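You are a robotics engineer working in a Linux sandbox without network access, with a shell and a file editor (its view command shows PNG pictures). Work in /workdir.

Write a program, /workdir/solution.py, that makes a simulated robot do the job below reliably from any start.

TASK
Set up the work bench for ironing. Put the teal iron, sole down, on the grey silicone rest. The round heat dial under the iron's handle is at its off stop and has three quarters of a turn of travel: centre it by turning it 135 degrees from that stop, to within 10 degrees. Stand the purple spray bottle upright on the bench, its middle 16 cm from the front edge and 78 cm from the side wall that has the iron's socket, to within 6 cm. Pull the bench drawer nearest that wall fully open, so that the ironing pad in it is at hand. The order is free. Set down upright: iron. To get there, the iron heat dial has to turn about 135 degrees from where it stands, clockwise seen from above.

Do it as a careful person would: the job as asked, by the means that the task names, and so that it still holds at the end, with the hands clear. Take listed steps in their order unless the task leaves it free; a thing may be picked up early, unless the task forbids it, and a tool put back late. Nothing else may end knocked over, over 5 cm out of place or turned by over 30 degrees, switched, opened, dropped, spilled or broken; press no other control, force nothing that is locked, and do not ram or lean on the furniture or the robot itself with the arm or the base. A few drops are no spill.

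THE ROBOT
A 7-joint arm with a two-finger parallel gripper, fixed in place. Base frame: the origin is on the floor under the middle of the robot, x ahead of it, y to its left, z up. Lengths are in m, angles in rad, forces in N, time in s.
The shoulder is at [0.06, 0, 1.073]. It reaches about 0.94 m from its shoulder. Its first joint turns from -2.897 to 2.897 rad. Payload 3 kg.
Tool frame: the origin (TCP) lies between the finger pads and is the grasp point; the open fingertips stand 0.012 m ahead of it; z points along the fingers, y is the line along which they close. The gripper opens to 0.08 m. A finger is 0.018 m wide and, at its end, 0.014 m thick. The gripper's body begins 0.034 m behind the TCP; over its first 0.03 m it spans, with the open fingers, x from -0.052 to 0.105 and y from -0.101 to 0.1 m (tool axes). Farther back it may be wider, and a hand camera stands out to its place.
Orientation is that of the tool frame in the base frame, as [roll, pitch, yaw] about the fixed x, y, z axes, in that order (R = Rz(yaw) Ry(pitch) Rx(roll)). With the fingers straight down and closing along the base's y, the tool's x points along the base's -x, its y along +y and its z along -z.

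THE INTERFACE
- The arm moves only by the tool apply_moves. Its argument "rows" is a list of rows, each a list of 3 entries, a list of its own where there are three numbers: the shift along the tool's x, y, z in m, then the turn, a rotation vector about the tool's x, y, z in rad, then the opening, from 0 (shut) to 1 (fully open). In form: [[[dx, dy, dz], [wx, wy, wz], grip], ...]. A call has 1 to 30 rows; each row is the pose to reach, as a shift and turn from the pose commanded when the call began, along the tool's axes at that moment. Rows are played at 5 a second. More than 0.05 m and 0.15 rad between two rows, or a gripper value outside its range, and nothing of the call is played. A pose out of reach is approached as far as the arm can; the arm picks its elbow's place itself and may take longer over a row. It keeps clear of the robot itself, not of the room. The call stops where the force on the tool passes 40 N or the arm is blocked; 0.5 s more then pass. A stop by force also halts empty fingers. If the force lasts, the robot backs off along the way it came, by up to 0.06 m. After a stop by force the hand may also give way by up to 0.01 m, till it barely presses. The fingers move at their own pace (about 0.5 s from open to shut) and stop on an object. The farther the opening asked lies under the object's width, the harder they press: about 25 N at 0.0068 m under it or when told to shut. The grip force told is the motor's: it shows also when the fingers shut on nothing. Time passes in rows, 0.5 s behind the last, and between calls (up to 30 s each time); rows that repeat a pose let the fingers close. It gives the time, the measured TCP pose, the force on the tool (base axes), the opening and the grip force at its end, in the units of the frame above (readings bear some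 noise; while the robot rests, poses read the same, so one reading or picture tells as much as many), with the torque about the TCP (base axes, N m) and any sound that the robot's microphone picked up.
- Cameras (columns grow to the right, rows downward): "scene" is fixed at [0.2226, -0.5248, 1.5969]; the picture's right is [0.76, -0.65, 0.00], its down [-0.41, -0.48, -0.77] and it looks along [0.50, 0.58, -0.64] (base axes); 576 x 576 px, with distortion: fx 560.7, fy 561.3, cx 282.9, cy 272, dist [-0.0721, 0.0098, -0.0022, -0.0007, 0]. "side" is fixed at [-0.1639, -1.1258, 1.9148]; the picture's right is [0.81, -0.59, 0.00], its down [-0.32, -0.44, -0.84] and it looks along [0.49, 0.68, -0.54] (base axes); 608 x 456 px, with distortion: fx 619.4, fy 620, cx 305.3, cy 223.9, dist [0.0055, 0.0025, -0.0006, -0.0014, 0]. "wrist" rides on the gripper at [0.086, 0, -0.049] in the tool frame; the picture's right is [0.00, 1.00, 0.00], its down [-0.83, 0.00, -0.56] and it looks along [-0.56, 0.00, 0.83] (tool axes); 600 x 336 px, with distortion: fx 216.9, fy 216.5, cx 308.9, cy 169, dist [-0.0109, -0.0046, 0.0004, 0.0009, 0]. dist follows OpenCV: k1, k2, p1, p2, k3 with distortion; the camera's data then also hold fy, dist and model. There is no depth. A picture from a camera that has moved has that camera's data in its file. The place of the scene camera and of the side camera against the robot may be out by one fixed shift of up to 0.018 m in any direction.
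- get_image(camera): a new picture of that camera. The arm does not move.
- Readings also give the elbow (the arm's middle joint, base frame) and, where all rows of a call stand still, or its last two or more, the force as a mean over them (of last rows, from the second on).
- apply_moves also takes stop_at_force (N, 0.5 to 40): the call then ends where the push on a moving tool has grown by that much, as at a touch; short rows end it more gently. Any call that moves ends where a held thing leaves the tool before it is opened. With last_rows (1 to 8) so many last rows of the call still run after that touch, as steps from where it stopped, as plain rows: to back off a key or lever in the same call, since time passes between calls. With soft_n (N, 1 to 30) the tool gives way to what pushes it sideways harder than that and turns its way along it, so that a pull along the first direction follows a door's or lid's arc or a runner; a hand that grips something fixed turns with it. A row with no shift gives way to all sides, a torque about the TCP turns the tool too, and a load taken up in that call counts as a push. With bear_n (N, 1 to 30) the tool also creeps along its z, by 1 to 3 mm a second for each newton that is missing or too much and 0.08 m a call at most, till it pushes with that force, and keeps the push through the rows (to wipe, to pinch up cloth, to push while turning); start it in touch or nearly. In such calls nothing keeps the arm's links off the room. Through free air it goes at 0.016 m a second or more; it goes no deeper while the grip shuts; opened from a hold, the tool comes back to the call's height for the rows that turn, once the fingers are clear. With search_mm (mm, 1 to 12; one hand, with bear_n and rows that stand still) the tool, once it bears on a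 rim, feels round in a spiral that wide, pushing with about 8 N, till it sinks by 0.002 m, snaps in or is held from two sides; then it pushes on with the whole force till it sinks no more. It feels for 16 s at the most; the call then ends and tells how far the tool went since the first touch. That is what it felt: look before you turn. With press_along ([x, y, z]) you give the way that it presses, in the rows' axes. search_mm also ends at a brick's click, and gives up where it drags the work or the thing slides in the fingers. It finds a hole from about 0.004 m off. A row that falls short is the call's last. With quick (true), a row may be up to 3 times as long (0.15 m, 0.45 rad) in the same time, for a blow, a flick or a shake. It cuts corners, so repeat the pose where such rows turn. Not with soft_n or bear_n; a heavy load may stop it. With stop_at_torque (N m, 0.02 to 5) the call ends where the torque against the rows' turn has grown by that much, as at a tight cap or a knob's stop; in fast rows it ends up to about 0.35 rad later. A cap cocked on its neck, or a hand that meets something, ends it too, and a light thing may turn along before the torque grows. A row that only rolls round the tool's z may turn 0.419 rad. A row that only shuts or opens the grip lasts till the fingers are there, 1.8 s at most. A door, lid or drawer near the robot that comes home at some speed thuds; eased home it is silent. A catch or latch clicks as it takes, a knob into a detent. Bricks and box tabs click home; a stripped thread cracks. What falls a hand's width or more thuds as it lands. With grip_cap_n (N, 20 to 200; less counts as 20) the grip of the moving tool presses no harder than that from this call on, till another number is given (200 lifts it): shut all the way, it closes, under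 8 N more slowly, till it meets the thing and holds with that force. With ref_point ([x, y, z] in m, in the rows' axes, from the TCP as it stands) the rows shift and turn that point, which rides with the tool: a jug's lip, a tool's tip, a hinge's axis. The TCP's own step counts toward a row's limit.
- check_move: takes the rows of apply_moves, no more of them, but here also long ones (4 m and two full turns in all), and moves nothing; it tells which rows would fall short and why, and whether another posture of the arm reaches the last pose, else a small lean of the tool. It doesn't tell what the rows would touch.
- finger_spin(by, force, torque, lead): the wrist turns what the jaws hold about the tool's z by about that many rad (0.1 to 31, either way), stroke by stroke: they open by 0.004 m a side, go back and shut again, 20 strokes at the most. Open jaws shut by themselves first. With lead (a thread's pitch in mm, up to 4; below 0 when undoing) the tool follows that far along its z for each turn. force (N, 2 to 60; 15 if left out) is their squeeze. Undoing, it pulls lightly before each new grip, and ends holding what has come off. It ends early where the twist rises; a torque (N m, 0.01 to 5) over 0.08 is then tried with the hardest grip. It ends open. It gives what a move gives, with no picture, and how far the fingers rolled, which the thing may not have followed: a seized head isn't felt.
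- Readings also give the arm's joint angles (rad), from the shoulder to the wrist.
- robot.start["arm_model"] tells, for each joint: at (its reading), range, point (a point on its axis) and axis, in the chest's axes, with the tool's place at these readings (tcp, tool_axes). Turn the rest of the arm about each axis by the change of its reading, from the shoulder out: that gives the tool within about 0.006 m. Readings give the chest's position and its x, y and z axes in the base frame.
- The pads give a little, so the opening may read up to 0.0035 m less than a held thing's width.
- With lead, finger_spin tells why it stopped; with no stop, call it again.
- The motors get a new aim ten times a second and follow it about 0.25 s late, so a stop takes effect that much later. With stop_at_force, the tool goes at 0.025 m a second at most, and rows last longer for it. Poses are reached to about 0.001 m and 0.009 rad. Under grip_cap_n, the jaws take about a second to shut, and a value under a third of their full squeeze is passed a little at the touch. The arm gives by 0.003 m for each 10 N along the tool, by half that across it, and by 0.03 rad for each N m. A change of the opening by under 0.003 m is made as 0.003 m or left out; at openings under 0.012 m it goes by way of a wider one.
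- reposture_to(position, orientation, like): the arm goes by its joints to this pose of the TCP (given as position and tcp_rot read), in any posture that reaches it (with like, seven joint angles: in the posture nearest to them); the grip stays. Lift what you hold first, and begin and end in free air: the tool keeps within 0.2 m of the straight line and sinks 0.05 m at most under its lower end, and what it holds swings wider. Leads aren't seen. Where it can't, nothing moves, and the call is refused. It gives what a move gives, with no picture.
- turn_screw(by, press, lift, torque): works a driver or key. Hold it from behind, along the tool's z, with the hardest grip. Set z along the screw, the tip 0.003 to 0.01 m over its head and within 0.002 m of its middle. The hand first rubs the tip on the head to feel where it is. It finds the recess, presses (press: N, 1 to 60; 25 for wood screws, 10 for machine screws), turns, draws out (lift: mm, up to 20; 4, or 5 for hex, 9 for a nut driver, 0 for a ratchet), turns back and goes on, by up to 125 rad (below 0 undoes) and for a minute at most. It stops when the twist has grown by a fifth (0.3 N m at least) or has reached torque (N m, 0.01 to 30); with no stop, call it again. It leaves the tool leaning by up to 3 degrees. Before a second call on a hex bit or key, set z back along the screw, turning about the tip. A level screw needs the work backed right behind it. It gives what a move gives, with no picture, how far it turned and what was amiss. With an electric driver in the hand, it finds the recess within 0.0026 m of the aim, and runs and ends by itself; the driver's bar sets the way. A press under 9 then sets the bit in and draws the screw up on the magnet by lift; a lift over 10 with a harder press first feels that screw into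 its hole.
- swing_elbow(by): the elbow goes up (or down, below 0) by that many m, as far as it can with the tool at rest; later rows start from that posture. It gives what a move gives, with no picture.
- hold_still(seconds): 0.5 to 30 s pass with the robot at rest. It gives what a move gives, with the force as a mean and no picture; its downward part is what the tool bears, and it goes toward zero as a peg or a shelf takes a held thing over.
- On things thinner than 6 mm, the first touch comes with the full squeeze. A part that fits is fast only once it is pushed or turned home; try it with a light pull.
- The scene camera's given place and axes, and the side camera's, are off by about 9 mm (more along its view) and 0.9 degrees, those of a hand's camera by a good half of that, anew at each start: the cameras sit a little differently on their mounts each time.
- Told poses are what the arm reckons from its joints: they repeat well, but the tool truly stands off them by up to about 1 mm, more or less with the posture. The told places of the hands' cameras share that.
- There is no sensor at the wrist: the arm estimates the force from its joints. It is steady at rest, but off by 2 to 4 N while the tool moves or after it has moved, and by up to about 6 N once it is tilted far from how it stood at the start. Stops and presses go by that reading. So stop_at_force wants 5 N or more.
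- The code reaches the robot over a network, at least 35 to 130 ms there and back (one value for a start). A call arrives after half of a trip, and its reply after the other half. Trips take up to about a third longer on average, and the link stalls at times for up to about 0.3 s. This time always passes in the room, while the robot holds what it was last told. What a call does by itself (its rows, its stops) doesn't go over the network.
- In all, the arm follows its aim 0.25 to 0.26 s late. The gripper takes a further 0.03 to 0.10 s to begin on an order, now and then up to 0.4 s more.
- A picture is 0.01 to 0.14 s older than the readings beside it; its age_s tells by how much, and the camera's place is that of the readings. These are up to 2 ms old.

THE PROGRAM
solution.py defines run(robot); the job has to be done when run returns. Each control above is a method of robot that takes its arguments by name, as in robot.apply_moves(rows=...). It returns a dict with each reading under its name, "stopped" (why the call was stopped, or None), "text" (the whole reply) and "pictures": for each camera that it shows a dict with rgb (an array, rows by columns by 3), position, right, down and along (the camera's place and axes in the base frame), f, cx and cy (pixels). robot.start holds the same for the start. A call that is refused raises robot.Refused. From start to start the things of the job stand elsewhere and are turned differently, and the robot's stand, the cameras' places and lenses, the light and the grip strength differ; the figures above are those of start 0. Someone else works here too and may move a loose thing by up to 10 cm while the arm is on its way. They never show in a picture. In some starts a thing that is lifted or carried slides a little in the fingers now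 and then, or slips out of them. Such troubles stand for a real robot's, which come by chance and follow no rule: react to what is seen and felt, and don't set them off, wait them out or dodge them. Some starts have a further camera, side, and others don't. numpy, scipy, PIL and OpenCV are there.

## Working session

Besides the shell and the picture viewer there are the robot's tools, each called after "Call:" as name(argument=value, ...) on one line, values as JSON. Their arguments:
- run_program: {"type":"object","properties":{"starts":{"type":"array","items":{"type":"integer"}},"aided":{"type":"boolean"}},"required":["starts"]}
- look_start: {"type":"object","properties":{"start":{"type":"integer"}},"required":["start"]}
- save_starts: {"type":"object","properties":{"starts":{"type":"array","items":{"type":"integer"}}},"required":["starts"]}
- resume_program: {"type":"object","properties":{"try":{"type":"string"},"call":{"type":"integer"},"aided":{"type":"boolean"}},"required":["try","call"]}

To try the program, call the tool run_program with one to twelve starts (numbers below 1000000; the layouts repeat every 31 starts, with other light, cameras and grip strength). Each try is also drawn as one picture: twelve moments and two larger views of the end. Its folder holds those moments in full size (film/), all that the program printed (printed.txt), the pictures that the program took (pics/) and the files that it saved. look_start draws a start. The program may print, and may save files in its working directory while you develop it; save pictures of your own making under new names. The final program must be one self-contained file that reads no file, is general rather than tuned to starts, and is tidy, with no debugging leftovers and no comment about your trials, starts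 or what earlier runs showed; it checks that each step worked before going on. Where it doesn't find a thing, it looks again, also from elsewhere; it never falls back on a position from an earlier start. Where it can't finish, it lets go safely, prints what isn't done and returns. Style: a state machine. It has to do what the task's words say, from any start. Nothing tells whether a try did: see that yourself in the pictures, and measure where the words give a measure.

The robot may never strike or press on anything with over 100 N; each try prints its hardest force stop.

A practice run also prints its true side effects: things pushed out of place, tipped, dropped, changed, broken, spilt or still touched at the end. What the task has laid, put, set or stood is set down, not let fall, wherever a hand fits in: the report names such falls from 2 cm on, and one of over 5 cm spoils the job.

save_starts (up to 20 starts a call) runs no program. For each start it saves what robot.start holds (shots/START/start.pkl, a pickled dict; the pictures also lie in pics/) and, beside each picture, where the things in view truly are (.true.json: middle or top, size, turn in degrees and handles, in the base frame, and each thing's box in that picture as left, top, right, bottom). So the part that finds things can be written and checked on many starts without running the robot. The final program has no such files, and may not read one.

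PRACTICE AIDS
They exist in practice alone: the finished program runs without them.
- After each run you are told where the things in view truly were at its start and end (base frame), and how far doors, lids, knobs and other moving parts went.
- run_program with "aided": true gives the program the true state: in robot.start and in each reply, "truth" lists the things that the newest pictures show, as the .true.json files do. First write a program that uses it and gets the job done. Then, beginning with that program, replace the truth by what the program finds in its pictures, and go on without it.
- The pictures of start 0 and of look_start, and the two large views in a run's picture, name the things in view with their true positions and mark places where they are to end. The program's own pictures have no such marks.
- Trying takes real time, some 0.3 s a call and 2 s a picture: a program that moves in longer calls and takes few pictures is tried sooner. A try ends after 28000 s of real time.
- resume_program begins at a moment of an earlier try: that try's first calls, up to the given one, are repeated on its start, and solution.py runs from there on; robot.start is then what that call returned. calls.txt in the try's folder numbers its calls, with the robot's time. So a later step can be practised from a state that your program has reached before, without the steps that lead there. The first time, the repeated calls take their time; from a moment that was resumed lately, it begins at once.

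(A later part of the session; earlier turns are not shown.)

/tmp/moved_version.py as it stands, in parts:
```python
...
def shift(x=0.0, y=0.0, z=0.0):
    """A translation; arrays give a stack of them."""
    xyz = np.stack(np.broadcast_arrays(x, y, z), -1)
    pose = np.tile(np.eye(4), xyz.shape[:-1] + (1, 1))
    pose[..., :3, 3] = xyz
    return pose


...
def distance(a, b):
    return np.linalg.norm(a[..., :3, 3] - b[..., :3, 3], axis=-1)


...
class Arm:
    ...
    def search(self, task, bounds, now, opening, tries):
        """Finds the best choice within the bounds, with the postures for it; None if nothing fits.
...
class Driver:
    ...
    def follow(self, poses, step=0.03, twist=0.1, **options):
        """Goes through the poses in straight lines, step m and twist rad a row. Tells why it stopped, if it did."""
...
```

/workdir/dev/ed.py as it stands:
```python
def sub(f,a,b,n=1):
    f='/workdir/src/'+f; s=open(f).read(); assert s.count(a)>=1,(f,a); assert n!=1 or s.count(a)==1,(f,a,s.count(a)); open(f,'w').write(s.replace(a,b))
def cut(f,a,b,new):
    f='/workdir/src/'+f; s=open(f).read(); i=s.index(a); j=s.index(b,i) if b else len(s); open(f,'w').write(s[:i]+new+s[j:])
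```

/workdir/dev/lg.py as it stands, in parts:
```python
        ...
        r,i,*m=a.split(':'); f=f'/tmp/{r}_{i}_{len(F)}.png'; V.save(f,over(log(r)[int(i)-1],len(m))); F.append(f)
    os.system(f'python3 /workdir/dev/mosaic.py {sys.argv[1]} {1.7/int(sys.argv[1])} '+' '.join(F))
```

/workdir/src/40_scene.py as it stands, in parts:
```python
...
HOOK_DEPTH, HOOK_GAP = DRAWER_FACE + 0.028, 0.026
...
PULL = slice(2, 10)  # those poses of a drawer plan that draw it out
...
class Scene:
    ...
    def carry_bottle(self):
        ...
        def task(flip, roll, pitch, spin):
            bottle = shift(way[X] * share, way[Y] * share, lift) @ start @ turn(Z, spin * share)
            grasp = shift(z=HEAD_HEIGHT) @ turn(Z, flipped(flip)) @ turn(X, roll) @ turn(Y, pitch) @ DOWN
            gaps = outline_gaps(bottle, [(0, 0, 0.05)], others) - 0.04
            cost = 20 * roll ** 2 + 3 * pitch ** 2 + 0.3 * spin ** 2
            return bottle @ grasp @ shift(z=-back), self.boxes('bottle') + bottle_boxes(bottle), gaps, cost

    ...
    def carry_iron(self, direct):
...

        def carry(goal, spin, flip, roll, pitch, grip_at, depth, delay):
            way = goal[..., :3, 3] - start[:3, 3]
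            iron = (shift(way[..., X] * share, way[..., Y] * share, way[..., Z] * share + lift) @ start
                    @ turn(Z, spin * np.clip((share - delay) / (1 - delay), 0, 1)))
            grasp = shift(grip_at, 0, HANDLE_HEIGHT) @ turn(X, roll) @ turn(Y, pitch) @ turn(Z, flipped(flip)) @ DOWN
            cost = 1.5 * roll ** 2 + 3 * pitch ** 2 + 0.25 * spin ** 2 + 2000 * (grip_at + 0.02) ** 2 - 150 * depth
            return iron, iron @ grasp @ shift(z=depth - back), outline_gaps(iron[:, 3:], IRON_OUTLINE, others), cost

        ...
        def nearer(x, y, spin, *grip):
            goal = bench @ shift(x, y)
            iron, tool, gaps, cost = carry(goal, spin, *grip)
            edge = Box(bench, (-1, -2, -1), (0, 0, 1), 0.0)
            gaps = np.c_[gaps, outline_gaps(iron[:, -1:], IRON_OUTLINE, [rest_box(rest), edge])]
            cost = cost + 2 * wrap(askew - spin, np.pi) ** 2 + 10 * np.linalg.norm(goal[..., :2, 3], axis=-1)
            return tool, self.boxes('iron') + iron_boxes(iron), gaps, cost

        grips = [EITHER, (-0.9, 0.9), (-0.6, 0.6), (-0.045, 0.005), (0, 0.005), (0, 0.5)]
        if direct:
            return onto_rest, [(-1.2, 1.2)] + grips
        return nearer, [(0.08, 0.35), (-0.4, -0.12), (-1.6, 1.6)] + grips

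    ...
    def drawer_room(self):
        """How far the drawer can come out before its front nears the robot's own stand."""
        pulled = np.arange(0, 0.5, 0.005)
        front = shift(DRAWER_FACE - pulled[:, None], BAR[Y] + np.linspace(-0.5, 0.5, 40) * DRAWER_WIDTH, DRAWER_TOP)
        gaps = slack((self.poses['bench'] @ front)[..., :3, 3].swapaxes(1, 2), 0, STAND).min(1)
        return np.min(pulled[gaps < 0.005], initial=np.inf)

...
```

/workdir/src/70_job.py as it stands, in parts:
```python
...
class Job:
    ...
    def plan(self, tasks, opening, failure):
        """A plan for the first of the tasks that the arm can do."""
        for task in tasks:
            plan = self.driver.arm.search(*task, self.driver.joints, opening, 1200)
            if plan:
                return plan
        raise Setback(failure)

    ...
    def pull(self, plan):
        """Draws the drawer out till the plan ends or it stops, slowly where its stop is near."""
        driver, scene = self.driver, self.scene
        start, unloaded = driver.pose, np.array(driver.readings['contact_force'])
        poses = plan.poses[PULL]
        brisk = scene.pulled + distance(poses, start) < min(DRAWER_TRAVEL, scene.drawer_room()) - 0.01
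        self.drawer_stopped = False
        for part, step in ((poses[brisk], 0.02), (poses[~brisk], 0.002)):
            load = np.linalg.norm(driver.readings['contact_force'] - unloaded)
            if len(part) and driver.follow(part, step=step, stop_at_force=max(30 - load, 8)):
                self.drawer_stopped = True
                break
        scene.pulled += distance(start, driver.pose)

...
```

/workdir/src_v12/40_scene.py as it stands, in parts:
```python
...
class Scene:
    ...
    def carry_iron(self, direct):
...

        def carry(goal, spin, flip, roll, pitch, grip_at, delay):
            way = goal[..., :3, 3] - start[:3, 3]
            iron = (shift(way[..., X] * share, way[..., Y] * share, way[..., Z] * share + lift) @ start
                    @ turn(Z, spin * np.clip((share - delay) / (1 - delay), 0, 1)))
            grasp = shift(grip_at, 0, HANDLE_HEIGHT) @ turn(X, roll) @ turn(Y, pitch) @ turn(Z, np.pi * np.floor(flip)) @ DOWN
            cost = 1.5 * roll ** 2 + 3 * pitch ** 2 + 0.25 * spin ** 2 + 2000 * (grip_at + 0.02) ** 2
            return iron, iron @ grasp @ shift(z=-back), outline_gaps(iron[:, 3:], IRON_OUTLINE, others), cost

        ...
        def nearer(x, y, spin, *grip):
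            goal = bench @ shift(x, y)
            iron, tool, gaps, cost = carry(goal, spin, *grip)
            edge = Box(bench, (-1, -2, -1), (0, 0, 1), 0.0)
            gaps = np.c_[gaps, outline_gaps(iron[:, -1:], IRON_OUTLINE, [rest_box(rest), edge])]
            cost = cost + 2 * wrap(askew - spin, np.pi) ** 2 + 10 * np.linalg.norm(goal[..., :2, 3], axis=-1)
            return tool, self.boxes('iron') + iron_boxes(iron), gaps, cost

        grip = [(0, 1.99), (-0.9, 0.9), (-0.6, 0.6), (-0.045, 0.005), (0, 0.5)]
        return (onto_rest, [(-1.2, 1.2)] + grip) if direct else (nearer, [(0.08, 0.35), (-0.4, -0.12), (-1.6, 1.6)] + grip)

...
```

```bash
cd /workdir; cat src/20_geom.py src/30_arm.py; cat dev/trace.py; cat dev/ed.py; cat summ.py; ls runs | tail -30
```

```text
# ---------------------------------------------------------------- geometry

def shift(x=0.0, y=0.0, z=0.0):
    """A translation; arrays give a stack of them."""
    xyz = np.stack(np.broadcast_arrays(x, y, z), -1)
    pose = np.tile(np.eye(4), xyz.shape[:-1] + (1, 1))
    pose[..., :3, 3] = xyz
    return pose


def turn(axis, angle):
    """A rotation about X, Y or Z; an array gives a stack of them."""
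    i, j = (axis + 1) % 3, (axis + 2) % 3
    pose = np.tile(np.eye(4), np.shape(angle) + (1, 1))
    pose[..., i, i] = pose[..., j, j] = np.cos(angle)
    pose[..., j, i], pose[..., i, j] = np.sin(angle), -np.sin(angle)
    return pose


def make_pose(position, rotation):
    pose = shift(*position)
    pose[:3, :3] = rotation.as_matrix()
    return pose


def along(position, direction):
    """A pose whose z runs along the direction."""
    x, y, z = direction
    return shift(*position) @ turn(Z, np.arctan2(y, x)) @ turn(Y, np.arctan2(np.hypot(x, y), z))


def place(pose, points):
    return np.asarray(points) @ pose[:3, :3].T + pose[:3, 3]


def heading(pose):
    return np.arctan2(pose[..., 1, 0], pose[..., 0, 0])


def wrap(angle, period=2 * np.pi):
    return (angle + period / 2) % period - period / 2


def between(a, b):
    """Shift and rotation vector that lead from pose a to pose b, in a's axes."""
    step = np.linalg.inv(a) @ b
    return step[:3, 3], Rotation.from_matrix(step[:3, :3]).as_rotvec()


def distance(a, b):
    return np.linalg.norm(a[..., :3, 3] - b[..., :3, 3], axis=-1)


DOWN = turn(Y, np.pi)

# An obstacle: a box between two corners in a frame, grown by pad all round.
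Box = namedtuple('Box', 'pose low high pad')


def rod(pose, a, b, radius):
    span = np.subtract(b, a)
    return Box(pose @ along(a, span), (0, 0, 0), (0, 0, np.linalg.norm(span)), radius)


def slack(centres, radii, boxes):
    """Least gap between spheres (centres: ... x 3 x spheres) and each box (result: ... x boxes)."""
    gaps = []
    for box in boxes:
        back = (shift(*np.add(box.low, box.high) / -2) @ np.linalg.inv(box.pose)).astype(np.float32)
        half = np.float32(np.subtract(box.high, box.low) / 2)[:, None]
        out = np.abs(back[..., :3, :3] @ centres + back[..., :3, 3:]) - half
        depth = np.minimum(out.max(-2), 0)
        gaps.append((np.sqrt((np.maximum(out, 0) ** 2).sum(-2)) + depth - radii).min(-1) - box.pad)
    return np.stack(np.broadcast_arrays(*gaps), -1)
# ---------------------------------------------------------------- the arm's model and planning

SHOULDER_X = 0.06

# The robot's own plate, column, camera mast and camera.
STAND = [Box(np.eye(4), (-0.2, -0.125, 0.69), (0.165, 0.225, 0.74), 0.015),
         Box(np.eye(4), (-0.08, -0.08, 0.0), (0.08, 0.08, 0.69), 0.02),
         rod(np.eye(4), (-0.17, 0.17, 0.74), (-0.17, 0.17, 2.0), 0.07),
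         Box(np.eye(4), (-0.27, 0.05, 1.5), (-0.05, 0.29, 1.7), 0.0)]
TRUNK = rod(np.eye(4), (SHOULDER_X, 0, 0.74), (SHOULDER_X, 0, 1.1), 0.13)
COMFORT = 0.03

Plan = namedtuple('Plan', 'poses joints choice')


def hand_spheres(opening):
    """Rows of x, y, z and radius that cover the hand, in the tool's frame."""
    spheres = [(0.09, 0, -0.058, 0.024), (0.055, 0, -0.078, 0.015), (0, 0, -0.125, 0.047),
               (-0.042, 0, -0.055, 0.014), (-0.04, 0, -0.08, 0.018), (0, -0.06, -0.13, 0.035)]
    for side in (-1, 1):
        spheres += [(0, side * (opening / 2 + 0.006), 0.003, 0.010), (0, side * (opening / 2 + 0.013), -0.02, 0.013),
                    (0, side * 0.075, -0.092, 0.03), (0, side * 0.03, -0.092, 0.032)]
        spheres += [(side * 0.011, y, -0.045, 0.012) for y in np.linspace(-0.091, 0.091, 9)]
    return np.array(spheres)


def shortfall(margins, wanted):
    """A cost for each row of margins; it grows as they fall below what is wanted."""
    return (np.maximum(1 - margins / wanted, 0) ** 2).sum(1)


class Arm:
    """Kinematics for many postures at once, and the searches built on them."""

    def __init__(self, start):
        model = start['arm_model']
        chest = make_pose(start['chest position'], Rotation.from_matrix(np.transpose(start['chest axes'])))
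        frames = [chest @ along(point, axis) for point, axis in zip(model['point'], model['axis'])]
        frames.append(chest @ make_pose(model['tcp'], Rotation.from_matrix(np.transpose(model['tool_axes']))))
        self.links = [frames[0]] + [np.linalg.inv(a) @ b for a, b in zip(frames, frames[1:])]
        self.zero = np.array(model['at'])
        self.low, self.high = np.transpose(model['range'])
        self.low[3], self.high[3], self.high[5] = 0.6, 2.9, 2.5  # neither stretched out nor folded onto itself
        self.random = np.random.default_rng(0)

    def frames(self, joints):
        """The frames of the seven joints and the tool: 8 x ... x 3 x 4."""
        cos, sin = np.cos(joints - self.zero)[..., None], np.sin(joints - self.zero)[..., None]
        frames = np.empty((8,) + joints.shape[:-1] + (3, 4))
        frames[0] = self.links[0][:3]
        for i in range(7):
            frame, c, s = frames[i], cos[..., i, :], sin[..., i, :]
            frame[..., X], frame[..., Y] = c * frame[..., X] + s * frame[..., Y], c * frame[..., Y] - s * frame[..., X]
            frames[i + 1] = (frame.reshape(-1, 4) @ self.links[i + 1]).reshape(frame.shape)
        return frames

    def tool(self, joints):
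        return np.vstack([self.frames(joints)[7], (0, 0, 0, 1)])

    def solve(self, goals, joints, steps):
        """Takes the least joint motion towards the goals, as the robot does; gives the joints and the miss."""
        for step in range(steps + 1):
            frames = self.frames(joints)
            tool, axes = frames[7], frames[:7, ..., Z]
            twist = np.cross(tool[..., :3], goals[..., :3, :3], axis=-2).sum(-1) / 2
            error = np.concatenate([goals[..., :3, 3] - tool[..., 3], twist], -1)
            if step == steps:
                return joints, np.linalg.norm(error, axis=-1) + 3 - (tool[..., :3] * goals[..., :3, :3]).sum((-1, -2))
            jacobian = np.concatenate([np.cross(axes, tool[..., 3] - frames[:7, ..., 3]), axes], -1).transpose(1, 0, 2)
            gram = jacobian.transpose(0, 2, 1) @ jacobian + 1e-4 * np.eye(6)
            move = (jacobian @ np.linalg.solve(gram, error[..., None]))[..., 0]
            move /= np.maximum(1, np.abs(move).max(1, keepdims=True) / 0.5)
            joints = np.clip(joints + move, self.low, self.high)

    def gaps(self, joints, boxes, opening):
        """The arm's gap to each box, to its stand and to its own trunk."""
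        frames = self.frames(joints)
        shoulder, elbow, wrist, flange = (frames[i, ..., 3] for i in (1, 3, 5, 6))
        across, tool = frames[5, ..., Z], frames[7]
        limbs = [(elbow, 0.09), (0.35 * shoulder + 0.65 * frames[2, ..., 3], 0.075), (0.7 * elbow + 0.3 * wrist, 0.085),
                 (0.35 * elbow + 0.65 * wrist, 0.075), (wrist + 0.04 * across, 0.065), (wrist - 0.04 * across, 0.065),
                 (flange - 0.115 * tool[..., Z], 0.055), (flange - 0.06 * tool[..., Z], 0.05)]
        hand = hand_spheres(opening)
        centres = np.concatenate([np.stack([centre for centre, _ in limbs], -1),
                                  tool[..., :3] @ hand[:, :3].T + tool[..., 3:]], -1).astype(np.float32)
        radii = np.float32([radius for _, radius in limbs] + list(hand[:, 3]))
        return np.concatenate([slack(centres, radii, boxes + STAND), slack(centres[..., 4:], radii[4:], [TRUNK])], -1)

    def search(self, task, bounds, now, opening, tries):
        """Finds the best choice within the bounds, with the postures for it; None if nothing fits.

        task turns choices (one column each) into tool paths, the boxes in their way, the gaps of
        what is carried, and a cost.
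        """
        low, high = np.transpose(bounds)
        choices = self.random.uniform(low, high, (tries, len(low)))
        seeds = self.random.uniform((-1, -0.6, -1.3, 1.0, -2, 0.5, -3.3), (1.8, 1.3, 1.3, 2.5, 2, 1.8, 1.7), (tries, 7))
        seeds[:tries // 5] = now
        best, best_cost = None, np.inf
        for spread in (0.12, 0.07, 0.04, 0.02, 0):
            poses = task(*choices.T[..., None])[0]
            joints, miss = self.solve(poses[:, 0], seeds, 16)
            keep = np.argsort(np.maximum(miss, 1e-3), kind='stable')[:tries // 2]
            choices, path, miss = choices[keep], [joints[keep]], miss[keep]
            poses, boxes, load_gaps, cost = task(*choices.T[..., None])
            for k in range(1, poses.shape[1]):
                joints, error = self.solve(poses[:, k], path[-1], 3)
                path.append(joints)
                miss = np.maximum(miss, error)
            path = np.stack(path, 1)
            gaps = np.c_[self.gaps(path, boxes, opening).min(1), load_gaps]
            margin = np.minimum(path - self.low, self.high - path).min(1)
            fault = np.maximum(miss - 0.002, 0) + np.maximum(-gaps, 0).sum(1) + np.maximum(0.03 - margin, 0).sum(1) / 5
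            tightness = shortfall(gaps, COMFORT) + 2 * shortfall(margin, 0.35)
            motion = 0.1 * np.linalg.norm(path[:, 0] - now, axis=1) + 0.3 * (np.diff(path, axis=1) ** 2).sum((1, 2))
            cost = cost.ravel() + 10 * (fault > 0) + 300 * fault + tightness + motion
            order = np.argsort(cost)
            first = order[0]
            if fault[first] == 0 and cost[first] < best_cost:
                best, best_cost = Plan(poses[first], path[first], choices[first]), cost[first]
            parents = np.resize(order[:max(4, int(spread * 300))], tries // 6)
            noise = self.random.normal(0, spread, (len(parents), len(low) + 7))
            choices = np.clip(choices[parents] + noise[:, 7:] * (high - low), low, high)
            seeds = path[parents, 0] + 3 * noise[:, :7]
        return best

    def route(self, start, goal, boxes, opening):
        """Postures that lead from start to goal, straight in the joints and clear of the boxes; or None."""
        ends = self.gaps(np.array([start, goal]), boxes, opening)
        straight = np.linspace(start, goal, 5)
        bulges = np.array([(0, 0.7, 1, 0.7, 0), (0, 1, 0, 0, 0), (0, 0, 1, 0, 0), (0, 0, 0, 1, 0)]).T

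        def judge(ways):
            """How far each way cuts into the room that it should leave, and its cost."""
            legs = np.diff(ways, axis=1)
            path = (ways[:, :-1, None] + np.linspace(0, 1, 14)[:, None] * legs[:, :, None]).reshape(len(ways), -1, 7)
            # Where an end is tight, the gap asked for grows with the way from it.
            wanted = np.minimum(*(end - 0.003 + 0.01 * np.linalg.norm(path - q, axis=-1, keepdims=True)
                                  for end, q in zip(ends, (start, goal))))
            fault = np.maximum(np.minimum(wanted, 0.02) - self.gaps(path, boxes, opening), 0).sum((1, 2))
            return fault, 100 * fault + 5 * (fault > 0) + np.sqrt((legs ** 2).sum((1, 2)))

        if judge(straight[None])[0] == 0:
            return [goal]
        for reach in (0.35, 0.7, 1.0):
            best = straight[None]
            for spread in reach * 0.75 ** np.arange(10):
                ways = np.resize(best, (90, 5, 7)) + bulges @ self.random.normal(0, spread / 2, (90, 4, 7))
                ways[:, 1:-1] = np.clip(ways[:, 1:-1], self.low + 0.03, self.high - 0.03)
                ways = np.r_[ways, best, (best + straight) / 2]
                fault, cost = judge(ways)
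                best = ways[np.argsort(cost)[:6]]
            if fault[cost.argmin()] == 0:
                return list(best[0, 1:])
        return None

    def way_out(self, joints, boxes, opening):
        """The tool's pose after the short straight move, upward by preference, that leaves the arm most room."""
        ways = self.random.normal(size=(200, 3))
        ways *= 0.02 / np.linalg.norm(ways, axis=1, keepdims=True)
        path, room = np.tile(joints, (len(ways), 1)), 50 * ways[:, Z]
        for step in (1, 2, 3):
            goals = shift(*(step * ways).T) @ self.tool(joints)
            path, miss = self.solve(goals, path, 3)
            room = room - np.exp(-self.gaps(path, boxes, opening) / 0.02).sum(1) - 1000 * miss
        return goals[np.argmax(room)]


# ---- dev tracing (not part of the final program)
import pickle, io, sys, time, traceback
def run(robot):
    np.set_printoptions(precision=3,suppress=True,linewidth=200)
    job=Job(robot); D=job.driver; out=open('out.txt','w'); LOG=[]; cur=['']
    def say(*a): print('%6.1f'%D.readings['time'],*a,file=out,flush=True)
    def rel(p): 
        w,s=between(job.poses['bench'],p); return '(%.3f %.3f %.3f %.1f)'%(*w,wrap(heading(p)-heading(job.poses['bench']))/DEG)
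    def wrapm(o,n,after=None,before=None):
        f=getattr(o,n)
        def g(*a,**k):
            if before: before(*a,**k)
            r=f(*a,**k)
            if after: after(r,*a,**k)
            return r
        setattr(o,n,g)
    for n in STATES: wrapm(job,n,before=lambda n=n:(cur.__setitem__(0,n),say('==',n,job.visits[n])))
    pic=D.picture
    def picture(cam):
        r=robot.get_image(camera=cam); p=r['pictures'][cam]
        LOG.append(dict(tag=cur[0],cam=cam,pic=dict(p),pose=D.pose,w=D.width,poses=dict(job.poses),mount=job.sight.mount,wood=job.wood,pulled=job.scene.pulled,truth={t['name']:t for t in r.get('truth') or []})); say('  pic',len(LOG)); return p
    D.picture=picture
    wrapm(job.sight,'locate',lambda r,*a:say('  seen',*['%s %s %d'%(n,rel(p) if n!='bench' else (p[:2,3].round(4),round(heading(p)/DEG,2)),r.support[n]) for n,p in r.poses.items()]))
    wrapm(job.sight,'agreement',lambda r,*a:say('  agree %.2f'%r))
    wrapm(job.sight,'pointer',lambda r,*a:say('  pointer',r and round(r/DEG,1)))
    wrapm(job.sight,'drawer',lambda r,*a:say('  drawer',r))
    wrapm(D.arm,'search',lambda r,*a:say('  plan',r and r.choice) if r is None or len(r.poses)>1 else None)
    wrapm(D.arm,'route',lambda r,*a:say('  route',r and len(r),'direct %.1f'%np.linalg.norm(a[1]-a[0]),r and 'len %.1f'%np.linalg.norm(np.diff([a[0]]+r,axis=0),axis=1).sum(),a[0],a[1]) if r is None or len(r)>1 else None)
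    def st(r,*a,**k):
        x=D.readings; say('  move',k,rel(D.pose) if 'bench' in job.poses else '','F',x['contact_force'],'w',x['grip_width'],(x['stopped'] or '')[:70],x.get('sound') or '')
    wrapm(D,'follow',st); wrapm(D,'grip',lambda r,o:say('  grip',o,D.width))
    wrapm(job,'recover',before=lambda:say('  RECOVER',sys.exc_info()[1],'|',D.readings['text'][:200].replace('\n',' ')))
    try: job.run()
    finally:
        say('end',job.visits,job.undone,(job.sight.mount*1000).round(1)); pickle.dump(LOG,open('log.pkl','wb')); print(list(job.visits.values()))
def sub(f,a,b,n=1):
    f='/workdir/src/'+f; s=open(f).read(); assert s.count(a)>=1,(f,a); assert n!=1 or s.count(a)==1,(f,a,s.count(a)); open(f,'w').write(s.replace(a,b))
def cut(f,a,b,new):
    f='/workdir/src/'+f; s=open(f).read(); i=s.index(a); j=s.index(b,i) if b else len(s); open(f,'w').write(s[:i]+new+s[j:])
import pickle,json,glob,os,sys
import numpy as np
def truth(s):
    T={}
    for f in glob.glob(f'shots/{s}/pics/*.true.json'):
        for t in json.load(open(f))['things']: T[t['name']]=t
    return T
if __name__=='__main__':
  for s in sorted(int(x) for x in os.listdir('shots')):
    d=pickle.load(open(f'shots/{s}/start.pkl','rb'))
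    T=truth(s)
    b=T['work bench']; yaw=np.radians(b['yaw'])
    u=np.array([np.sin(yaw),-np.cos(yaw)]); v=np.array([np.cos(yaw),np.sin(yaw)])
    o=np.array(b['top'][:2])-0.43*u+0.72*v
    def B(p): q=np.array(p[:2])-o; return '(%.3f %.3f)'%(q@u,q@v)
    def W(t): return '%s %4d'%(B(t['centre']),(t['yaw']-b['yaw']+90+180)%360-180)
    ir=T['iron']
    print('%2d'%s,len(d['pictures']),'byaw %d'%(b['yaw']-90),'rob',B([0.06,0]),'iron',W(ir),'r=%.2f'%np.hypot(ir['centre'][0]-.06,ir['centre'][1]),'rest',W(T['silicone iron rest']),'bot',W(T['small spray bottle']),'h',B(T['left bench drawer']['handles'][0]) if 'left bench drawer' in T else None,'z%.2f'%b['top'][2],'tcp',B(d['position']),'cam',B(d['pictures']['scene']['position']))
018_start36
018_start5
019_start195
019_start204
019_start206
019_start208
019_start209
019_start212
019_start215
019_start216
020_start218
020_start221
020_start223
020_start226
020_start231
020_start233
020_start235
020_start237
020_start239
020_start240
020_start243
020_start246
021_start221
021_start233
021_start243
021_start246
022_start243
023_start243
024_start221
025_start233
```

```bash
cd /workdir; for r in 021_start221 021_start233 021_start246 021_start243; do echo "=== $r"; ls runs/$r | head; grep -A40 "== drawer 1" runs/$r/out.txt | cut -c1-220; done
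```

```text
=== 021_start221
calls.txt
film
film.png
log.pkl
out.txt
pics
printed.txt
solution.py
 168.3 == drawer 1
 168.3   route 4 direct 1.9 len 2.7 [ 1.496 -0.569 -1.946  2.063 -0.407  0.815 -1.103] [ 1.924  0.795 -0.872  2.544 -0.482  0.782 -0.572]
 178.8   pic 18
 178.8   drawer 0.0010000000000000286
 178.8   plan [ 1.259  0.255 -0.24  -0.01  -0.123  0.024]
 181.6   grip 0.035 0.035
 189.7   move {'step': 0.004, 'stop_at_force': 10} (-0.008 -0.303 -0.105 76.8) F [3.3, 1.6, 2.0] w 0.035  
 191.0   grip 0 0.0099
 196.8   move {'step': 0.02, 'stop_at_force': np.float64(30.0)} (-0.136 -0.302 -0.104 74.7) F [13.5, 1.5, 4.8] w 0.0099  
 209.5   move {'step': 0.002, 'stop_at_force': np.float64(22.282487447370105)} (-0.237 -0.301 -0.104 71.7) F [7.4, 2.6, 2.0] w 0.0099 stopped in row 28: the force on the tool changed by as much as was ask 
 210.9   grip 0.035 0.0349
 213.7   move {'step': 0.02} (-0.274 -0.291 0.055 71.3) F [4.3, 1.3, 2.7] w 0.0349  
 213.7 == drawer 2
 219.7   grip 0.08 0.0798
 219.7   pic 19
 219.7   drawer 0.22800000000000023
 219.7 == review 1
 219.7   route 4 direct 2.0 len 2.1 [ 0.796  0.592  0.7    2.403 -0.96   1.503 -0.056] [-0.18  -0.458 -0.466  2.275 -0.212  1.438  0.151]
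 226.7   pic 20
 230.2   pic 21
 230.2   seen iron (0.277 -0.410 0.006 179.4) 63 bottle (0.164 -0.782 0.000 52.9) 68 rest (0.278 -0.407 0.000 -0.1) 66
 230.2 end {'orient': 1, 'survey': 1, 'bottle': 2, 'iron': 2, 'dial': 3, 'drawer': 2, 'review': 1} {'drawer': 'it stands 23 of 33 cm out, where its front meets the stand of the robot'} [ 1.8  1.9 -2.9  3.7 -2.2 -6.9]
=== 021_start233
calls.txt
film
film.png
log.pkl
out.txt
pics
printed.txt
solution.py
 194.5 == drawer 1
 194.5   route 4 direct 2.6 len 2.6 [-0.105  0.773 -0.925  1.529  0.894  1.264 -2.295] [-0.147  0.898 -1.119  2.548  1.614  1.894 -0.154]
 203.6   pic 22
 203.6   drawer None
 203.6   RECOVER the bar of the drawer is not to be seen | time: 203.6 position: [0.2782, -0.2816, 0.8065] tcp_rot: [2.656, -1.052, 1.044] contact_force: [1.5, 1.4, -3.2] ft_torque: [0.11, -0.47, 0.05] grip_width: 0.08 g
 206.7   move {'step': 0.005, 'stop_at_force': 12} (-0.070 -0.504 0.106 105.1) F [0.4, 0.9, -4.4] w 0.08  
 206.7 == drawer 2
 206.7   route 4 direct 1.8 len 2.1 [-0.01   0.693 -1.297  2.609  1.491  1.808 -0.047] [ 1.481  1.293 -1.741  2.566  1.161  1.387  0.004]
 213.0   pic 23
 213.0   drawer None
 213.0   RECOVER the bar of the drawer is not to be seen | time: 213.0 position: [0.441, -0.1069, 0.94] tcp_rot: [-3.021, 0.037, 2.075] contact_force: [0.9, -1.0, -1.4] ft_torque: [-0.09, 0.01, -0.02] grip_width: 0.08 gr
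 213.0 == drawer 3
 213.0   route 4 direct 2.1 len 2.4 [ 1.489  1.236 -1.738  2.567  1.124  1.344  0.019] [-0.19   0.949 -1.044  2.578  1.689  1.934 -0.443]
 220.7   pic 24
 220.7   drawer -0.003999999999999976
 220.7   plan None
 220.7   plan [ 1.866  0.22  -0.367 -0.    -0.11   0.005]
 223.3   grip 0.035 0.0348
 223.3   route None direct 3.9 None [-0.23   0.899 -1.014  2.574  1.66   1.883 -0.45 ] [ 0.075  0.974 -0.031  2.335 -1.959  1.402 -1.482]
 223.3   route 4 direct 3.9 len 4.4 [-0.23   0.899 -1.014  2.574  1.66   1.883 -0.45 ] [ 0.075  0.974 -0.031  2.335 -1.959  1.402 -1.482]
 239.9   move {'step': 0.004, 'stop_at_force': 10} (-0.003 -0.322 -0.106 69.3) F [-0.4, 1.6, -4.1] w 0.0348  
 241.4   grip 0 0.0099
 248.5   move {'step': 0.02, 'stop_at_force': np.float64(30.0)} (-0.164 -0.322 -0.106 64.0) F [7.6, -3.0, -8.5] w 0.0099  
 250.3   grip 0.035 0.0348
 253.1   move {'step': 0.02} (-0.202 -0.304 0.054 63.6) F [0.1, 0.8, -2.6] w 0.0348  
 253.1 == drawer 4
 253.1   route 4 direct 3.1 len 3.9 [ 0.171  0.436  0.321  2.791 -1.419  1.492 -1.587] [-0.284  0.742 -0.939  2.553  1.182  1.627 -0.823]
 264.6   grip 0.08 0.08
 264.6   pic 25
 264.6   drawer 0.15100000000000016
 264.6   plan [ 0.14   0.134 -0.135  0.093]
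 266.6   grip 0 0.0
 266.6   route 4 direct 1.7 len 2.1 [-0.325  0.709 -0.906  2.555  1.161  1.595 -0.81 ] [ 0.605  0.517 -0.583  2.513  1.606  0.253 -0.819]
 276.0   move {'step': 0.004, 'stop_at_force': 8} (-0.075 -0.236 -0.046 -172.7) F [0.3, 1.5, -0.3] w 0.0  
 281.1   move {'step': 0.02, 'stop_at_force': np.float64(30.0)} (-0.186 -0.236 -0.045 -173.1) F [5.5, -6.1, -0.2] w 0.0  
 287.8   move {'step': 0.002, 'stop_at_force': np.float64(20.790765504125766)} (-0.239 -0.236 -0.045 -173.3) F [3.7, -3.6, 1.1] w 0.0 stopped in row 30: the force on the tool changed by as much as was ask 
 288.6   move {} (-0.227 -0.235 -0.047 -172.7) F [0.4, -2.0, 0.6] w 0.0  
 290.1   move {'step': 0.02} (-0.227 -0.236 0.033 -172.7) F [-0.7, -0.7, -2.4] w 0.0  
 290.1 == drawer 5
 290.1   route 4 direct 3.6 len 7.2 [ 0.759  0.239 -0.377  2.754  2.082  0.017 -1.033] [ 0.687  0.519  0.657  2.565 -0.734  1.476  0.161]
 299.9   route 4 direct 3.0 len 3.4 [ 0.33  -0.979 -0.557  2.47   1.796  1.672  0.379] [ 0.966  0.41   0.433  2.573 -0.59   1.411  0.209]
=== 021_start246
calls.txt
film
film.png
log.pkl
out.txt
pics
printed.txt
solution.py
 173.7 == drawer 1
 173.7   route 4 direct 2.4 len 2.7 [ 0.515  0.264 -0.183  2.025  0.372  0.85  -1.386] [ 1.651  0.387  0.039  2.563 -1.221  1.107 -0.155]
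 182.9   pic 18
 182.9   drawer 0.0020000000000000295
 182.9   plan [ 1.029  0.302 -0.144  0.008 -0.068  0.011]
 184.9   grip 0.035 0.0352
 191.7   move {'step': 0.004, 'stop_at_force': 10} (-0.009 -0.316 -0.105 82.2) F [-1.6, 0.0, 4.3] w 0.0352  
 193.2   grip 0 0.0098
 199.0   move {'step': 0.02, 'stop_at_force': np.float64(30.0)} (-0.133 -0.316 -0.104 80.6) F [14.7, -0.9, 5.2] w 0.0098  
 207.6   move {'step': 0.002, 'stop_at_force': np.float64(13.697239497557476)} (-0.200 -0.316 -0.102 80.1) F [-1.6, -2.2, 2.5] w 0.0098 stopped in row 7: the force on the tool changed by as much as was aske 
 209.0   grip 0.035 0.0348
 211.9   move {'step': 0.02} (-0.236 -0.309 0.059 80.2) F [1.5, 0.6, 2.7] w 0.0348  
 211.9 == drawer 2
 217.9   grip 0.08 0.08
 217.9   pic 19
 217.9   drawer 0.1870000000000002
 217.9 == review 1
 217.9   route 4 direct 2.2 len 2.3 [ 1.304  0.878  0.904  2.147 -1.096  1.824 -0.113] [ 0.472 -0.454 -0.267  2.31  -0.12   1.429  0.181]
 225.5   pic 20
 228.8   pic 21
 228.8   seen iron (0.277 -0.405 0.006 178.2) 73 bottle (0.157 -0.784 0.000 0.7) 80 rest (0.278 -0.405 0.000 -0.0) 79
 228.8 end {'orient': 1, 'survey': 1, 'bottle': 2, 'iron': 2, 'dial': 3, 'drawer': 2, 'review': 1} {'drawer': 'it stands 19 of 33 cm out, where its front meets the stand of the robot'} [ 2.7 -2.2  6.4 -2.4 -2.4  0.4]
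=== 021_start243
calls.txt
film
film.png
log.pkl
out.txt
pics
printed.txt
solution.py
 149.3 == drawer 1
 149.3   route 4 direct 2.4 len 3.2 [-0.19   0.468  0.559  1.829 -0.033  0.794 -1.3  ] [ 0.633  0.666  0.834  2.492 -1.621  1.583 -0.218]
 159.6   pic 17
 159.6   drawer 2.7755575615628914e-17
 159.6   plan [ 1.732  0.266 -0.204  0.048 -0.043  0.008]
 161.5   grip 0.035 0.0353
 161.5   route 4 direct 1.7 len 1.7 [ 0.668  0.644  0.801  2.492 -1.611  1.557 -0.216] [ 0.922  0.996  0.256  2.151 -1.858  1.513 -1.698]
 170.0   move {'step': 0.004, 'stop_at_force': 10} (-0.007 -0.320 -0.105 78.6) F [0.0, -1.8, -0.9] w 0.0353  
 171.3   grip 0 0.0099
 180.6   move {'step': 0.02, 'stop_at_force': np.float64(30.0)} (-0.221 -0.319 -0.105 77.6) F [10.8, -0.6, 1.9] w 0.0099  
 190.2   move {'step': 0.002, 'stop_at_force': np.float64(18.58597354129578)} (-0.292 -0.320 -0.105 76.5) F [1.1, -1.5, -0.9] w 0.0099 stopped in row 12: the force on the tool changed by as much as was ask 
 191.5   grip 0.035 0.0349
 194.3   move {'step': 0.02} (-0.329 -0.310 0.057 76.5) F [0.3, -0.4, -1.4] w 0.0349  
 194.3 == drawer 2
 200.2   grip 0.08 0.08
 200.2   pic 18
 200.2   drawer 0.28400000000000025
 200.2 == review 1
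 200.2   route 4 direct 1.9 len 2.1 [ 1.361  0.686  0.787  2.15  -0.927  1.682 -0.08 ] [ 0.414 -0.156 -0.287  2.035 -0.031  1.398  0.121]
 207.2   pic 19
 210.6   pic 20
 210.6   seen iron (0.285 -0.402 0.006 -0.2) 13 bottle (0.165 -0.774 0.000 -70.3) 73 rest (0.280 -0.406 0.000 -0.1) 52
 210.6 end {'orient': 1, 'survey': 1, 'bottle': 2, 'iron': 2, 'dial': 2, 'drawer': 2, 'review': 1} {'drawer': 'it stands 28 of 33 cm out, where its front meets the stand of the robot'} [ -3.7  -2.7  -4.8  -2.4 -12.2  -6.
```

```bash
cd /workdir; grep -h "stop_at_force" runs/01[0-9]_*/out.txt | grep "'step': 0.002" | grep -v "'stop_at_force': 9}" | grep -v "'stop_at_force': 6}" | cut -c1-200 | tail -80
```

```text
 233.5   move {'step': 0.002, 'stop_at_force': np.float64(20.48737680763082)} (-0.268 -0.231 -0.046 173.2) F [4.0, -0.1, 0.6] w 0.0 stopped in row 20: the force on the tool changed by as much as was a
 352.1   move {'step': 0.002, 'stop_at_force': np.float64(19.085330971577747)} (-0.338 -0.324 -0.104 82.4) F [1.2, -4.2, 6.7] w 0.0096 stopped in row 21: the force on the tool changed by as much as wa
 215.8   move {'step': 0.002, 'stop_at_force': np.float64(17.78279901123011)} (-0.344 -0.306 -0.103 68.0) F [-2.4, -6.9, 5.5] w 0.0099 stopped in row 15: the force on the tool changed by as much as wa
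 225.7   move {'step': 0.002, 'stop_at_force': np.float64(17.536453153295405)} (-0.340 -0.328 -0.104 88.5) F [-4.0, 2.7, -3.8] w 0.0099 stopped in row 22: the force on the tool changed by as much as w
 285.9   move {'step': 0.002, 'stop_at_force': np.float64(16.955460912703735)} (-0.271 -0.224 -0.045 170.5) F [0.9, 0.5, -0.4] w 0.0 stopped in row 20: the force on the tool changed by as much as was 
 208.1   move {'step': 0.002, 'stop_at_force': np.float64(13.032383785575536)} (-0.338 -0.325 -0.105 91.1) F [-1.3, 1.5, -2.5] w 0.0098 stopped in row 22: the force on the tool changed by as much as w
 268.3   move {'step': 0.002, 'stop_at_force': np.float64(19.522882075685125)} (-0.233 -0.226 -0.046 -177.4) F [0.5, -0.7, -0.3] w 0.0 stopped in row 29: the force on the tool changed by as much as wa
 211.2   move {'step': 0.002, 'stop_at_force': np.float64(14.83260075029341)} (-0.339 -0.304 -0.104 70.3) F [-1.2, -1.5, 2.3] w 0.0099 stopped in row 21: the force on the tool changed by as much as wa
 197.0   move {'step': 0.002, 'stop_at_force': np.float64(13.027964176328169)} (-0.340 -0.317 -0.104 72.5) F [1.0, -4.0, 6.7] w 0.0098 stopped in row 21: the force on the tool changed by as much as wa
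 236.3   move {'step': 0.002, 'stop_at_force': np.float64(16.316433213522142)} (-0.267 -0.226 -0.046 173.1) F [5.3, -0.6, -2.1] w 0.0 stopped in row 19: the force on the tool changed by as much as was
 249.1   move {'step': 0.002, 'stop_at_force': np.float64(17.30433144730062)} (-0.341 -0.324 -0.103 73.4) F [-1.0, 0.9, 3.2] w 0.0098 stopped in row 22: the force on the tool changed by as much as was
 239.8   move {'step': 0.002, 'stop_at_force': np.float64(14.06701534551671)} (-0.273 -0.215 -0.045 -161.7) F [2.3, -2.2, 0.3] w 0.0 stopped in row 22: the force on the tool changed by as much as was 
 249.8   move {'step': 0.002, 'stop_at_force': np.float64(20.282490030877252)} (-0.337 -0.319 -0.104 80.5) F [1.2, -0.3, 7.9] w 0.0099 stopped in row 21: the force on the tool changed by as much as wa
 283.1   move {'step': 0.002, 'stop_at_force': np.float64(18.290175065356443)} (-0.269 -0.233 -0.046 175.2) F [2.1, 1.5, -0.6] w 0.0 stopped in row 21: the force on the tool changed by as much as was 
 219.5   move {'step': 0.002, 'stop_at_force': np.float64(13.625324430694818)} (-0.338 -0.321 -0.104 76.3) F [2.9, -0.7, 1.9] w 0.0098 stopped in row 21: the force on the tool changed by as much as wa
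 343.6   move {'step': 0.002, 'stop_at_force': np.float64(20.469522572294714)} (-0.276 -0.270 -0.046 177.2) F [4.3, -1.1, -0.6] w 0.0 stopped in row 16: the force on the tool changed by as much as was
 272.3   move {'step': 0.002, 'stop_at_force': np.float64(14.08742635523719)} (-0.271 -0.292 -0.046 177.0) F [2.5, -0.2, -1.7] w 0.0 stopped in row 20: the force on the tool changed by as much as was 
 252.2   move {'step': 0.002, 'stop_at_force': np.float64(12.847449169292634)} (-0.335 -0.306 -0.105 68.7) F [1.9, 0.7, 3.1] w 0.0099 stopped in row 11: the force on the tool changed by as much as was
 246.4   move {'step': 0.002, 'stop_at_force': np.float64(15.451460554406157)} (-0.342 -0.320 -0.104 79.9) F [-1.3, 0.1, 4.6] w 0.0099 stopped in row 22: the force on the tool changed by as much as wa
 268.6   move {'step': 0.002, 'stop_at_force': np.float64(13.160760112166578)} (-0.337 -0.302 -0.104 68.6) F [0.2, 0.2, 6.1] w 0.01 stopped in row 12: the force on the tool changed by as much as was a
 423.1   move {'step': 0.002, 'stop_at_force': np.float64(19.128937494430453)} (-0.338 -0.327 -0.104 88.3) F [0.0, 0.2, 2.6] w 0.0096 stopped in row 22: the force on the tool changed by as much as was
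 276.3   move {'step': 0.002, 'stop_at_force': np.float64(15.212843410580923)} (-0.339 -0.321 -0.104 80.1) F [0.9, -0.3, 6.0] w 0.0099 stopped in row 21: the force on the tool changed by as much as wa
 227.3   move {'step': 0.002, 'stop_at_force': np.float64(18.896847294574393)} (-0.337 -0.331 -0.105 90.5) F [8.1, -4.2, -1.6] w 0.0096 stopped in row 22: the force on the tool changed by as much as w
 253.1   move {'step': 0.002, 'stop_at_force': np.float64(17.241865340105555)} (-0.339 -0.306 -0.104 67.3) F [2.9, -0.1, 4.6] w 0.0098 stopped in row 21: the force on the tool changed by as much as wa
 240.9   move {'step': 0.002, 'stop_at_force': np.float64(18.9)} (-0.337 -0.316 -0.104 74.6) F [-3.2, -3.5, 7.5] w 0.0101 stopped in row 21: the force on the tool changed by as much as was ask 
 245.6   move {'step': 0.002, 'stop_at_force': np.float64(17.056275651884423)} (-0.339 -0.330 -0.104 90.1) F [1.8, -3.2, -0.3] w 0.0099 stopped in row 23: the force on the tool changed by as much as w
 241.8   move {'step': 0.002, 'stop_at_force': np.float64(14.019386745184027)} (-0.338 -0.328 -0.104 89.0) F [2.2, -0.3, 4.9] w 0.0099 stopped in row 21: the force on the tool changed by as much as wa
 242.1   move {'step': 0.002, 'stop_at_force': np.float64(19.24639595298395)} (-0.335 -0.326 -0.105 88.8) F [0.5, -0.7, 1.4] w 0.0099 stopped in row 20: the force on the tool changed by as much as was
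 228.5   move {'step': 0.002, 'stop_at_force': np.float64(18.792413283850976)} (-0.197 -0.325 -0.104 -92.2) F [-1.8, -1.4, 2.4] w 0.0098 stopped in row 6: the force on the tool changed by as much as w
 213.3   move {'step': 0.002, 'stop_at_force': np.float64(13.719643738541837)} (-0.298 -0.323 -0.103 -89.8) F [-2.0, -2.3, 4.4] w 0.0099 stopped in row 14: the force on the tool changed by as much as 
 199.6   move {'step': 0.002, 'stop_at_force': np.float64(16.963896287617224)} (-0.197 -0.330 -0.103 -90.9) F [-4.0, 0.5, 3.3] w 0.0099 stopped in row 7: the force on the tool changed by as much as wa
 225.0   move {'step': 0.002, 'stop_at_force': np.float64(12.78924754695484)} (-0.198 -0.324 -0.103 88.8) F [-6.4, -1.1, 6.2] w 0.0098 stopped in row 9: the force on the tool changed by as much as was
 216.3   move {'step': 0.002, 'stop_at_force': np.float64(19.939681913577484)} (-0.200 -0.325 -0.103 89.0) F [-3.0, -2.5, 5.1] w 0.0099 stopped in row 9: the force on the tool changed by as much as wa
 200.0   move {'step': 0.002, 'stop_at_force': np.float64(14.971027979266179)} (-0.297 -0.313 -0.103 79.6) F [-5.2, -0.2, 2.3] w 0.0101 stopped in row 13: the force on the tool changed by as much as w
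 188.5   move {'step': 0.002, 'stop_at_force': np.float64(10.582224638234173)} (-0.198 -0.323 -0.104 78.3) F [-3.2, 1.1, 4.0] w 0.0097 stopped in row 8: the force on the tool changed by as much as was
 221.4   move {'step': 0.002, 'stop_at_force': np.float64(12.301694996412792)} (-0.246 -0.325 -0.104 88.0) F [-1.0, -1.1, 7.2] w 0.0099 stopped in row 11: the force on the tool changed by as much as w
```

```bash
cd /workdir; cat > /tmp/st.py <<'E'
import glob,re
import numpy as np
rows=[]
for f in sorted(glob.glob('runs/*/out.txt')):
    L=open(f).read().split('\n'); st=None; plan=None
    for i,l in enumerate(L):
        m=re.search(r'== (\w+)',l)
        if m: st=m.group(1); plan=None
        if st=='iron':
            m=re.search(r'plan \[(.*)\]',l)
            if m: plan=[float(x) for x in m.group(1).split()]
            m=re.search(r'grip 0 ([\d.]+)',l)
            if m and plan:
                z=re.search(r'\(([-\d. ]+)\)',L[i-1]); 
                ws=[float(re.search(r' w ([\d.]+)',x).group(1)) for x in L[i+1:i+4] if ' w ' in x]
                rows.append((f.split('/')[1],len(plan),plan,float(m.group(1)),ws))
for r in rows:
    if not r[4] or min(r[4])<0.027 or r[3]>0.033 or r[3]<0.027: print(r[0],r[1],np.round(r[2],3),r[3],r[4])
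from collections import Counter
print(Counter((r[0][:3],r[1]) for r in rows))
E
python3 /tmp/st.py
```

```text
011_start69 6 [-1.086  0.749 -0.55  -0.162 -0.031  0.143] 0.0294 [0.0294, 0.0]
015_start157 6 [ 0.389  1.392 -0.325  0.217 -0.006  0.375] 0.0294 [0.0, 0.0701]
015_start157 6 [ 0.275  1.732 -0.283  0.245 -0.007  0.445] 0.0294 [0.0, 0.0704]
015_start157 6 [ 0.305  1.944 -0.33   0.228 -0.007  0.11 ] 0.0294 [0.0294, 0.0]
015_start182 6 [-0.186  0.934 -0.206 -0.316 -0.037  0.043] 0.0294 [0.0, 0.0703]
016_start157 7 [-0.279  1.396 -0.268  0.284 -0.006  0.009  0.042] 0.0294 [0.0294, 0.0]
016_start69 7 [-0.542  0.116 -0.559 -0.204 -0.02   0.001  0.109] 0.0294 [0.0, 0.0697]
017_start5 7 [-0.224  0.    -0.178 -0.119 -0.035  0.012  0.174] 0.0273 [0.0273, 0.027, 0.0096]
017_start5 7 [ 0.194  0.556  0.079  0.02  -0.029  0.012  0.277] 0.0096 [0.0702]
017_start5 7 [-0.449  0.736  0.089  0.01  -0.03   0.012  0.217] 0.0096 [0.0705]
017_start5 7 [-0.401  0.423  0.021  0.014 -0.03   0.012  0.151] 0.0094 [0.0702]
017_start5 7 [-0.006  0.804  0.02   0.014 -0.03   0.012  0.483] 0.0094 [0.0699]
017_start5 7 [-0.389  0.484  0.044  0.029 -0.032  0.012  0.153] 0.0094 [0.0697]
017_start5 7 [-0.088  0.81  -0.039  0.036 -0.033  0.011  0.146] 0.0094 [0.0697]
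019_start195 7 [-0.011  0.469  0.177  0.014 -0.029  0.005  0.36 ] 0.0295 [0.0295, 0.0]
021_start221 7 [ 0.273  1.733 -0.052  0.009 -0.011  0.005  0.492] 0.0296 [0.0294, 0.0282, 0.01]
021_start233 7 [-0.324  0.105 -0.157  0.023 -0.029  0.005  0.267] 0.0293 [0.0293, 0.0]
021_start243 7 [-0.584  0.649 -0.106  0.043 -0.028  0.005  0.278] 0.0294 [0.0279, 0.0273, 0.0266]
Counter({('015', 6): 17, ('014', 6): 13, ('017', 7): 12, ('012', 6): 11, ('019', 7): 9, ('011', 6): 7, ('016', 7): 6, ('018', 7): 6, ('021', 7): 5})
```

```bash
cd /workdir; cp -r src src_v20; cat > /tmp/e.py <<'E'
import sys; sys.path.insert(0,'/workdir/dev')
from ed import *
sub('40_scene.py',"def carry(goal, spin, flip, roll, pitch, grip_at, depth, delay):","def carry(goal, spin, flip, roll, pitch, grip_at, delay):")
sub('40_scene.py'," + 2000 * (grip_at + 0.02) ** 2 - 150 * depth\n"," + 2000 * (grip_at + 0.02) ** 2\n")
sub('40_scene.py',"shift(z=depth - back)","shift(z=-back)")
sub('40_scene.py',"(-0.045, 0.005), (0, 0.005), (0, 0.5)]","(-0.045, 0.005), (0, 0.5)]")
cut('70_job.py',"        start, unloaded = driver.pose","        scene.pulled += distance(start, driver.pose)",
'''        start, poses = driver.pose, plan.poses[PULL]
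        brisk = scene.pulled + distance(poses, start) < min(DRAWER_TRAVEL, scene.drawer_room()) - 0.01
        self.drawer_stopped = False
        for part, step in ((poses[brisk], 0.02), (poses[~brisk], 0.002)):
            # A stiff drawer takes some force to start; once it runs, a small rise in force means its stop.
            running = distance(start, driver.pose) > HOOK_GAP + 0.02
            if len(part) and driver.follow(part, step=step, stop_at_force=12 if running else 30):
                self.drawer_stopped = True
                break
''')
E
python3 /tmp/e.py; ./mk.sh; python3 dev/lint.py; grep -n "def pull(self" -A16 solution.py
```

```text
1351 solution.py
unused ['dial', 'traceback', 'survey', 'pic', '_', '__init__', 'time', 'io', 'review', 'orient']
undefined []
unused attrs set()
run {'s', 'pic'}
rel {'s'}
st {'r'}
1147:    def pull(self, plan):
1148-        """Draws the drawer out till the plan ends or it stops, slowly where its stop is near."""
1149-        driver, scene = self.driver, self.scene
1150-        start, poses = driver.pose, plan.poses[PULL]
1151-        brisk = scene.pulled + distance(poses, start) < min(DRAWER_TRAVEL, scene.drawer_room()) - 0.01
1152-        self.drawer_stopped = False
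1153-        for part, step in ((poses[brisk], 0.02), (poses[~brisk], 0.002)):
1154-            # A stiff drawer takes some force to start; once it runs, a small rise in force means its stop.
1155-            running = distance(start, driver.pose) > HOOK_GAP + 0.02
1156-            if len(part) and driver.follow(part, step=step, stop_at_force=12 if running else 30):
1157-                self.drawer_stopped = True
1158-                break
1159-        scene.pulled += distance(start, driver.pose)
1160-
1161-    def pull_by_bar(self, plan):
1162-        driver = self.driver
1163-        driver.grip(NARROW)
```

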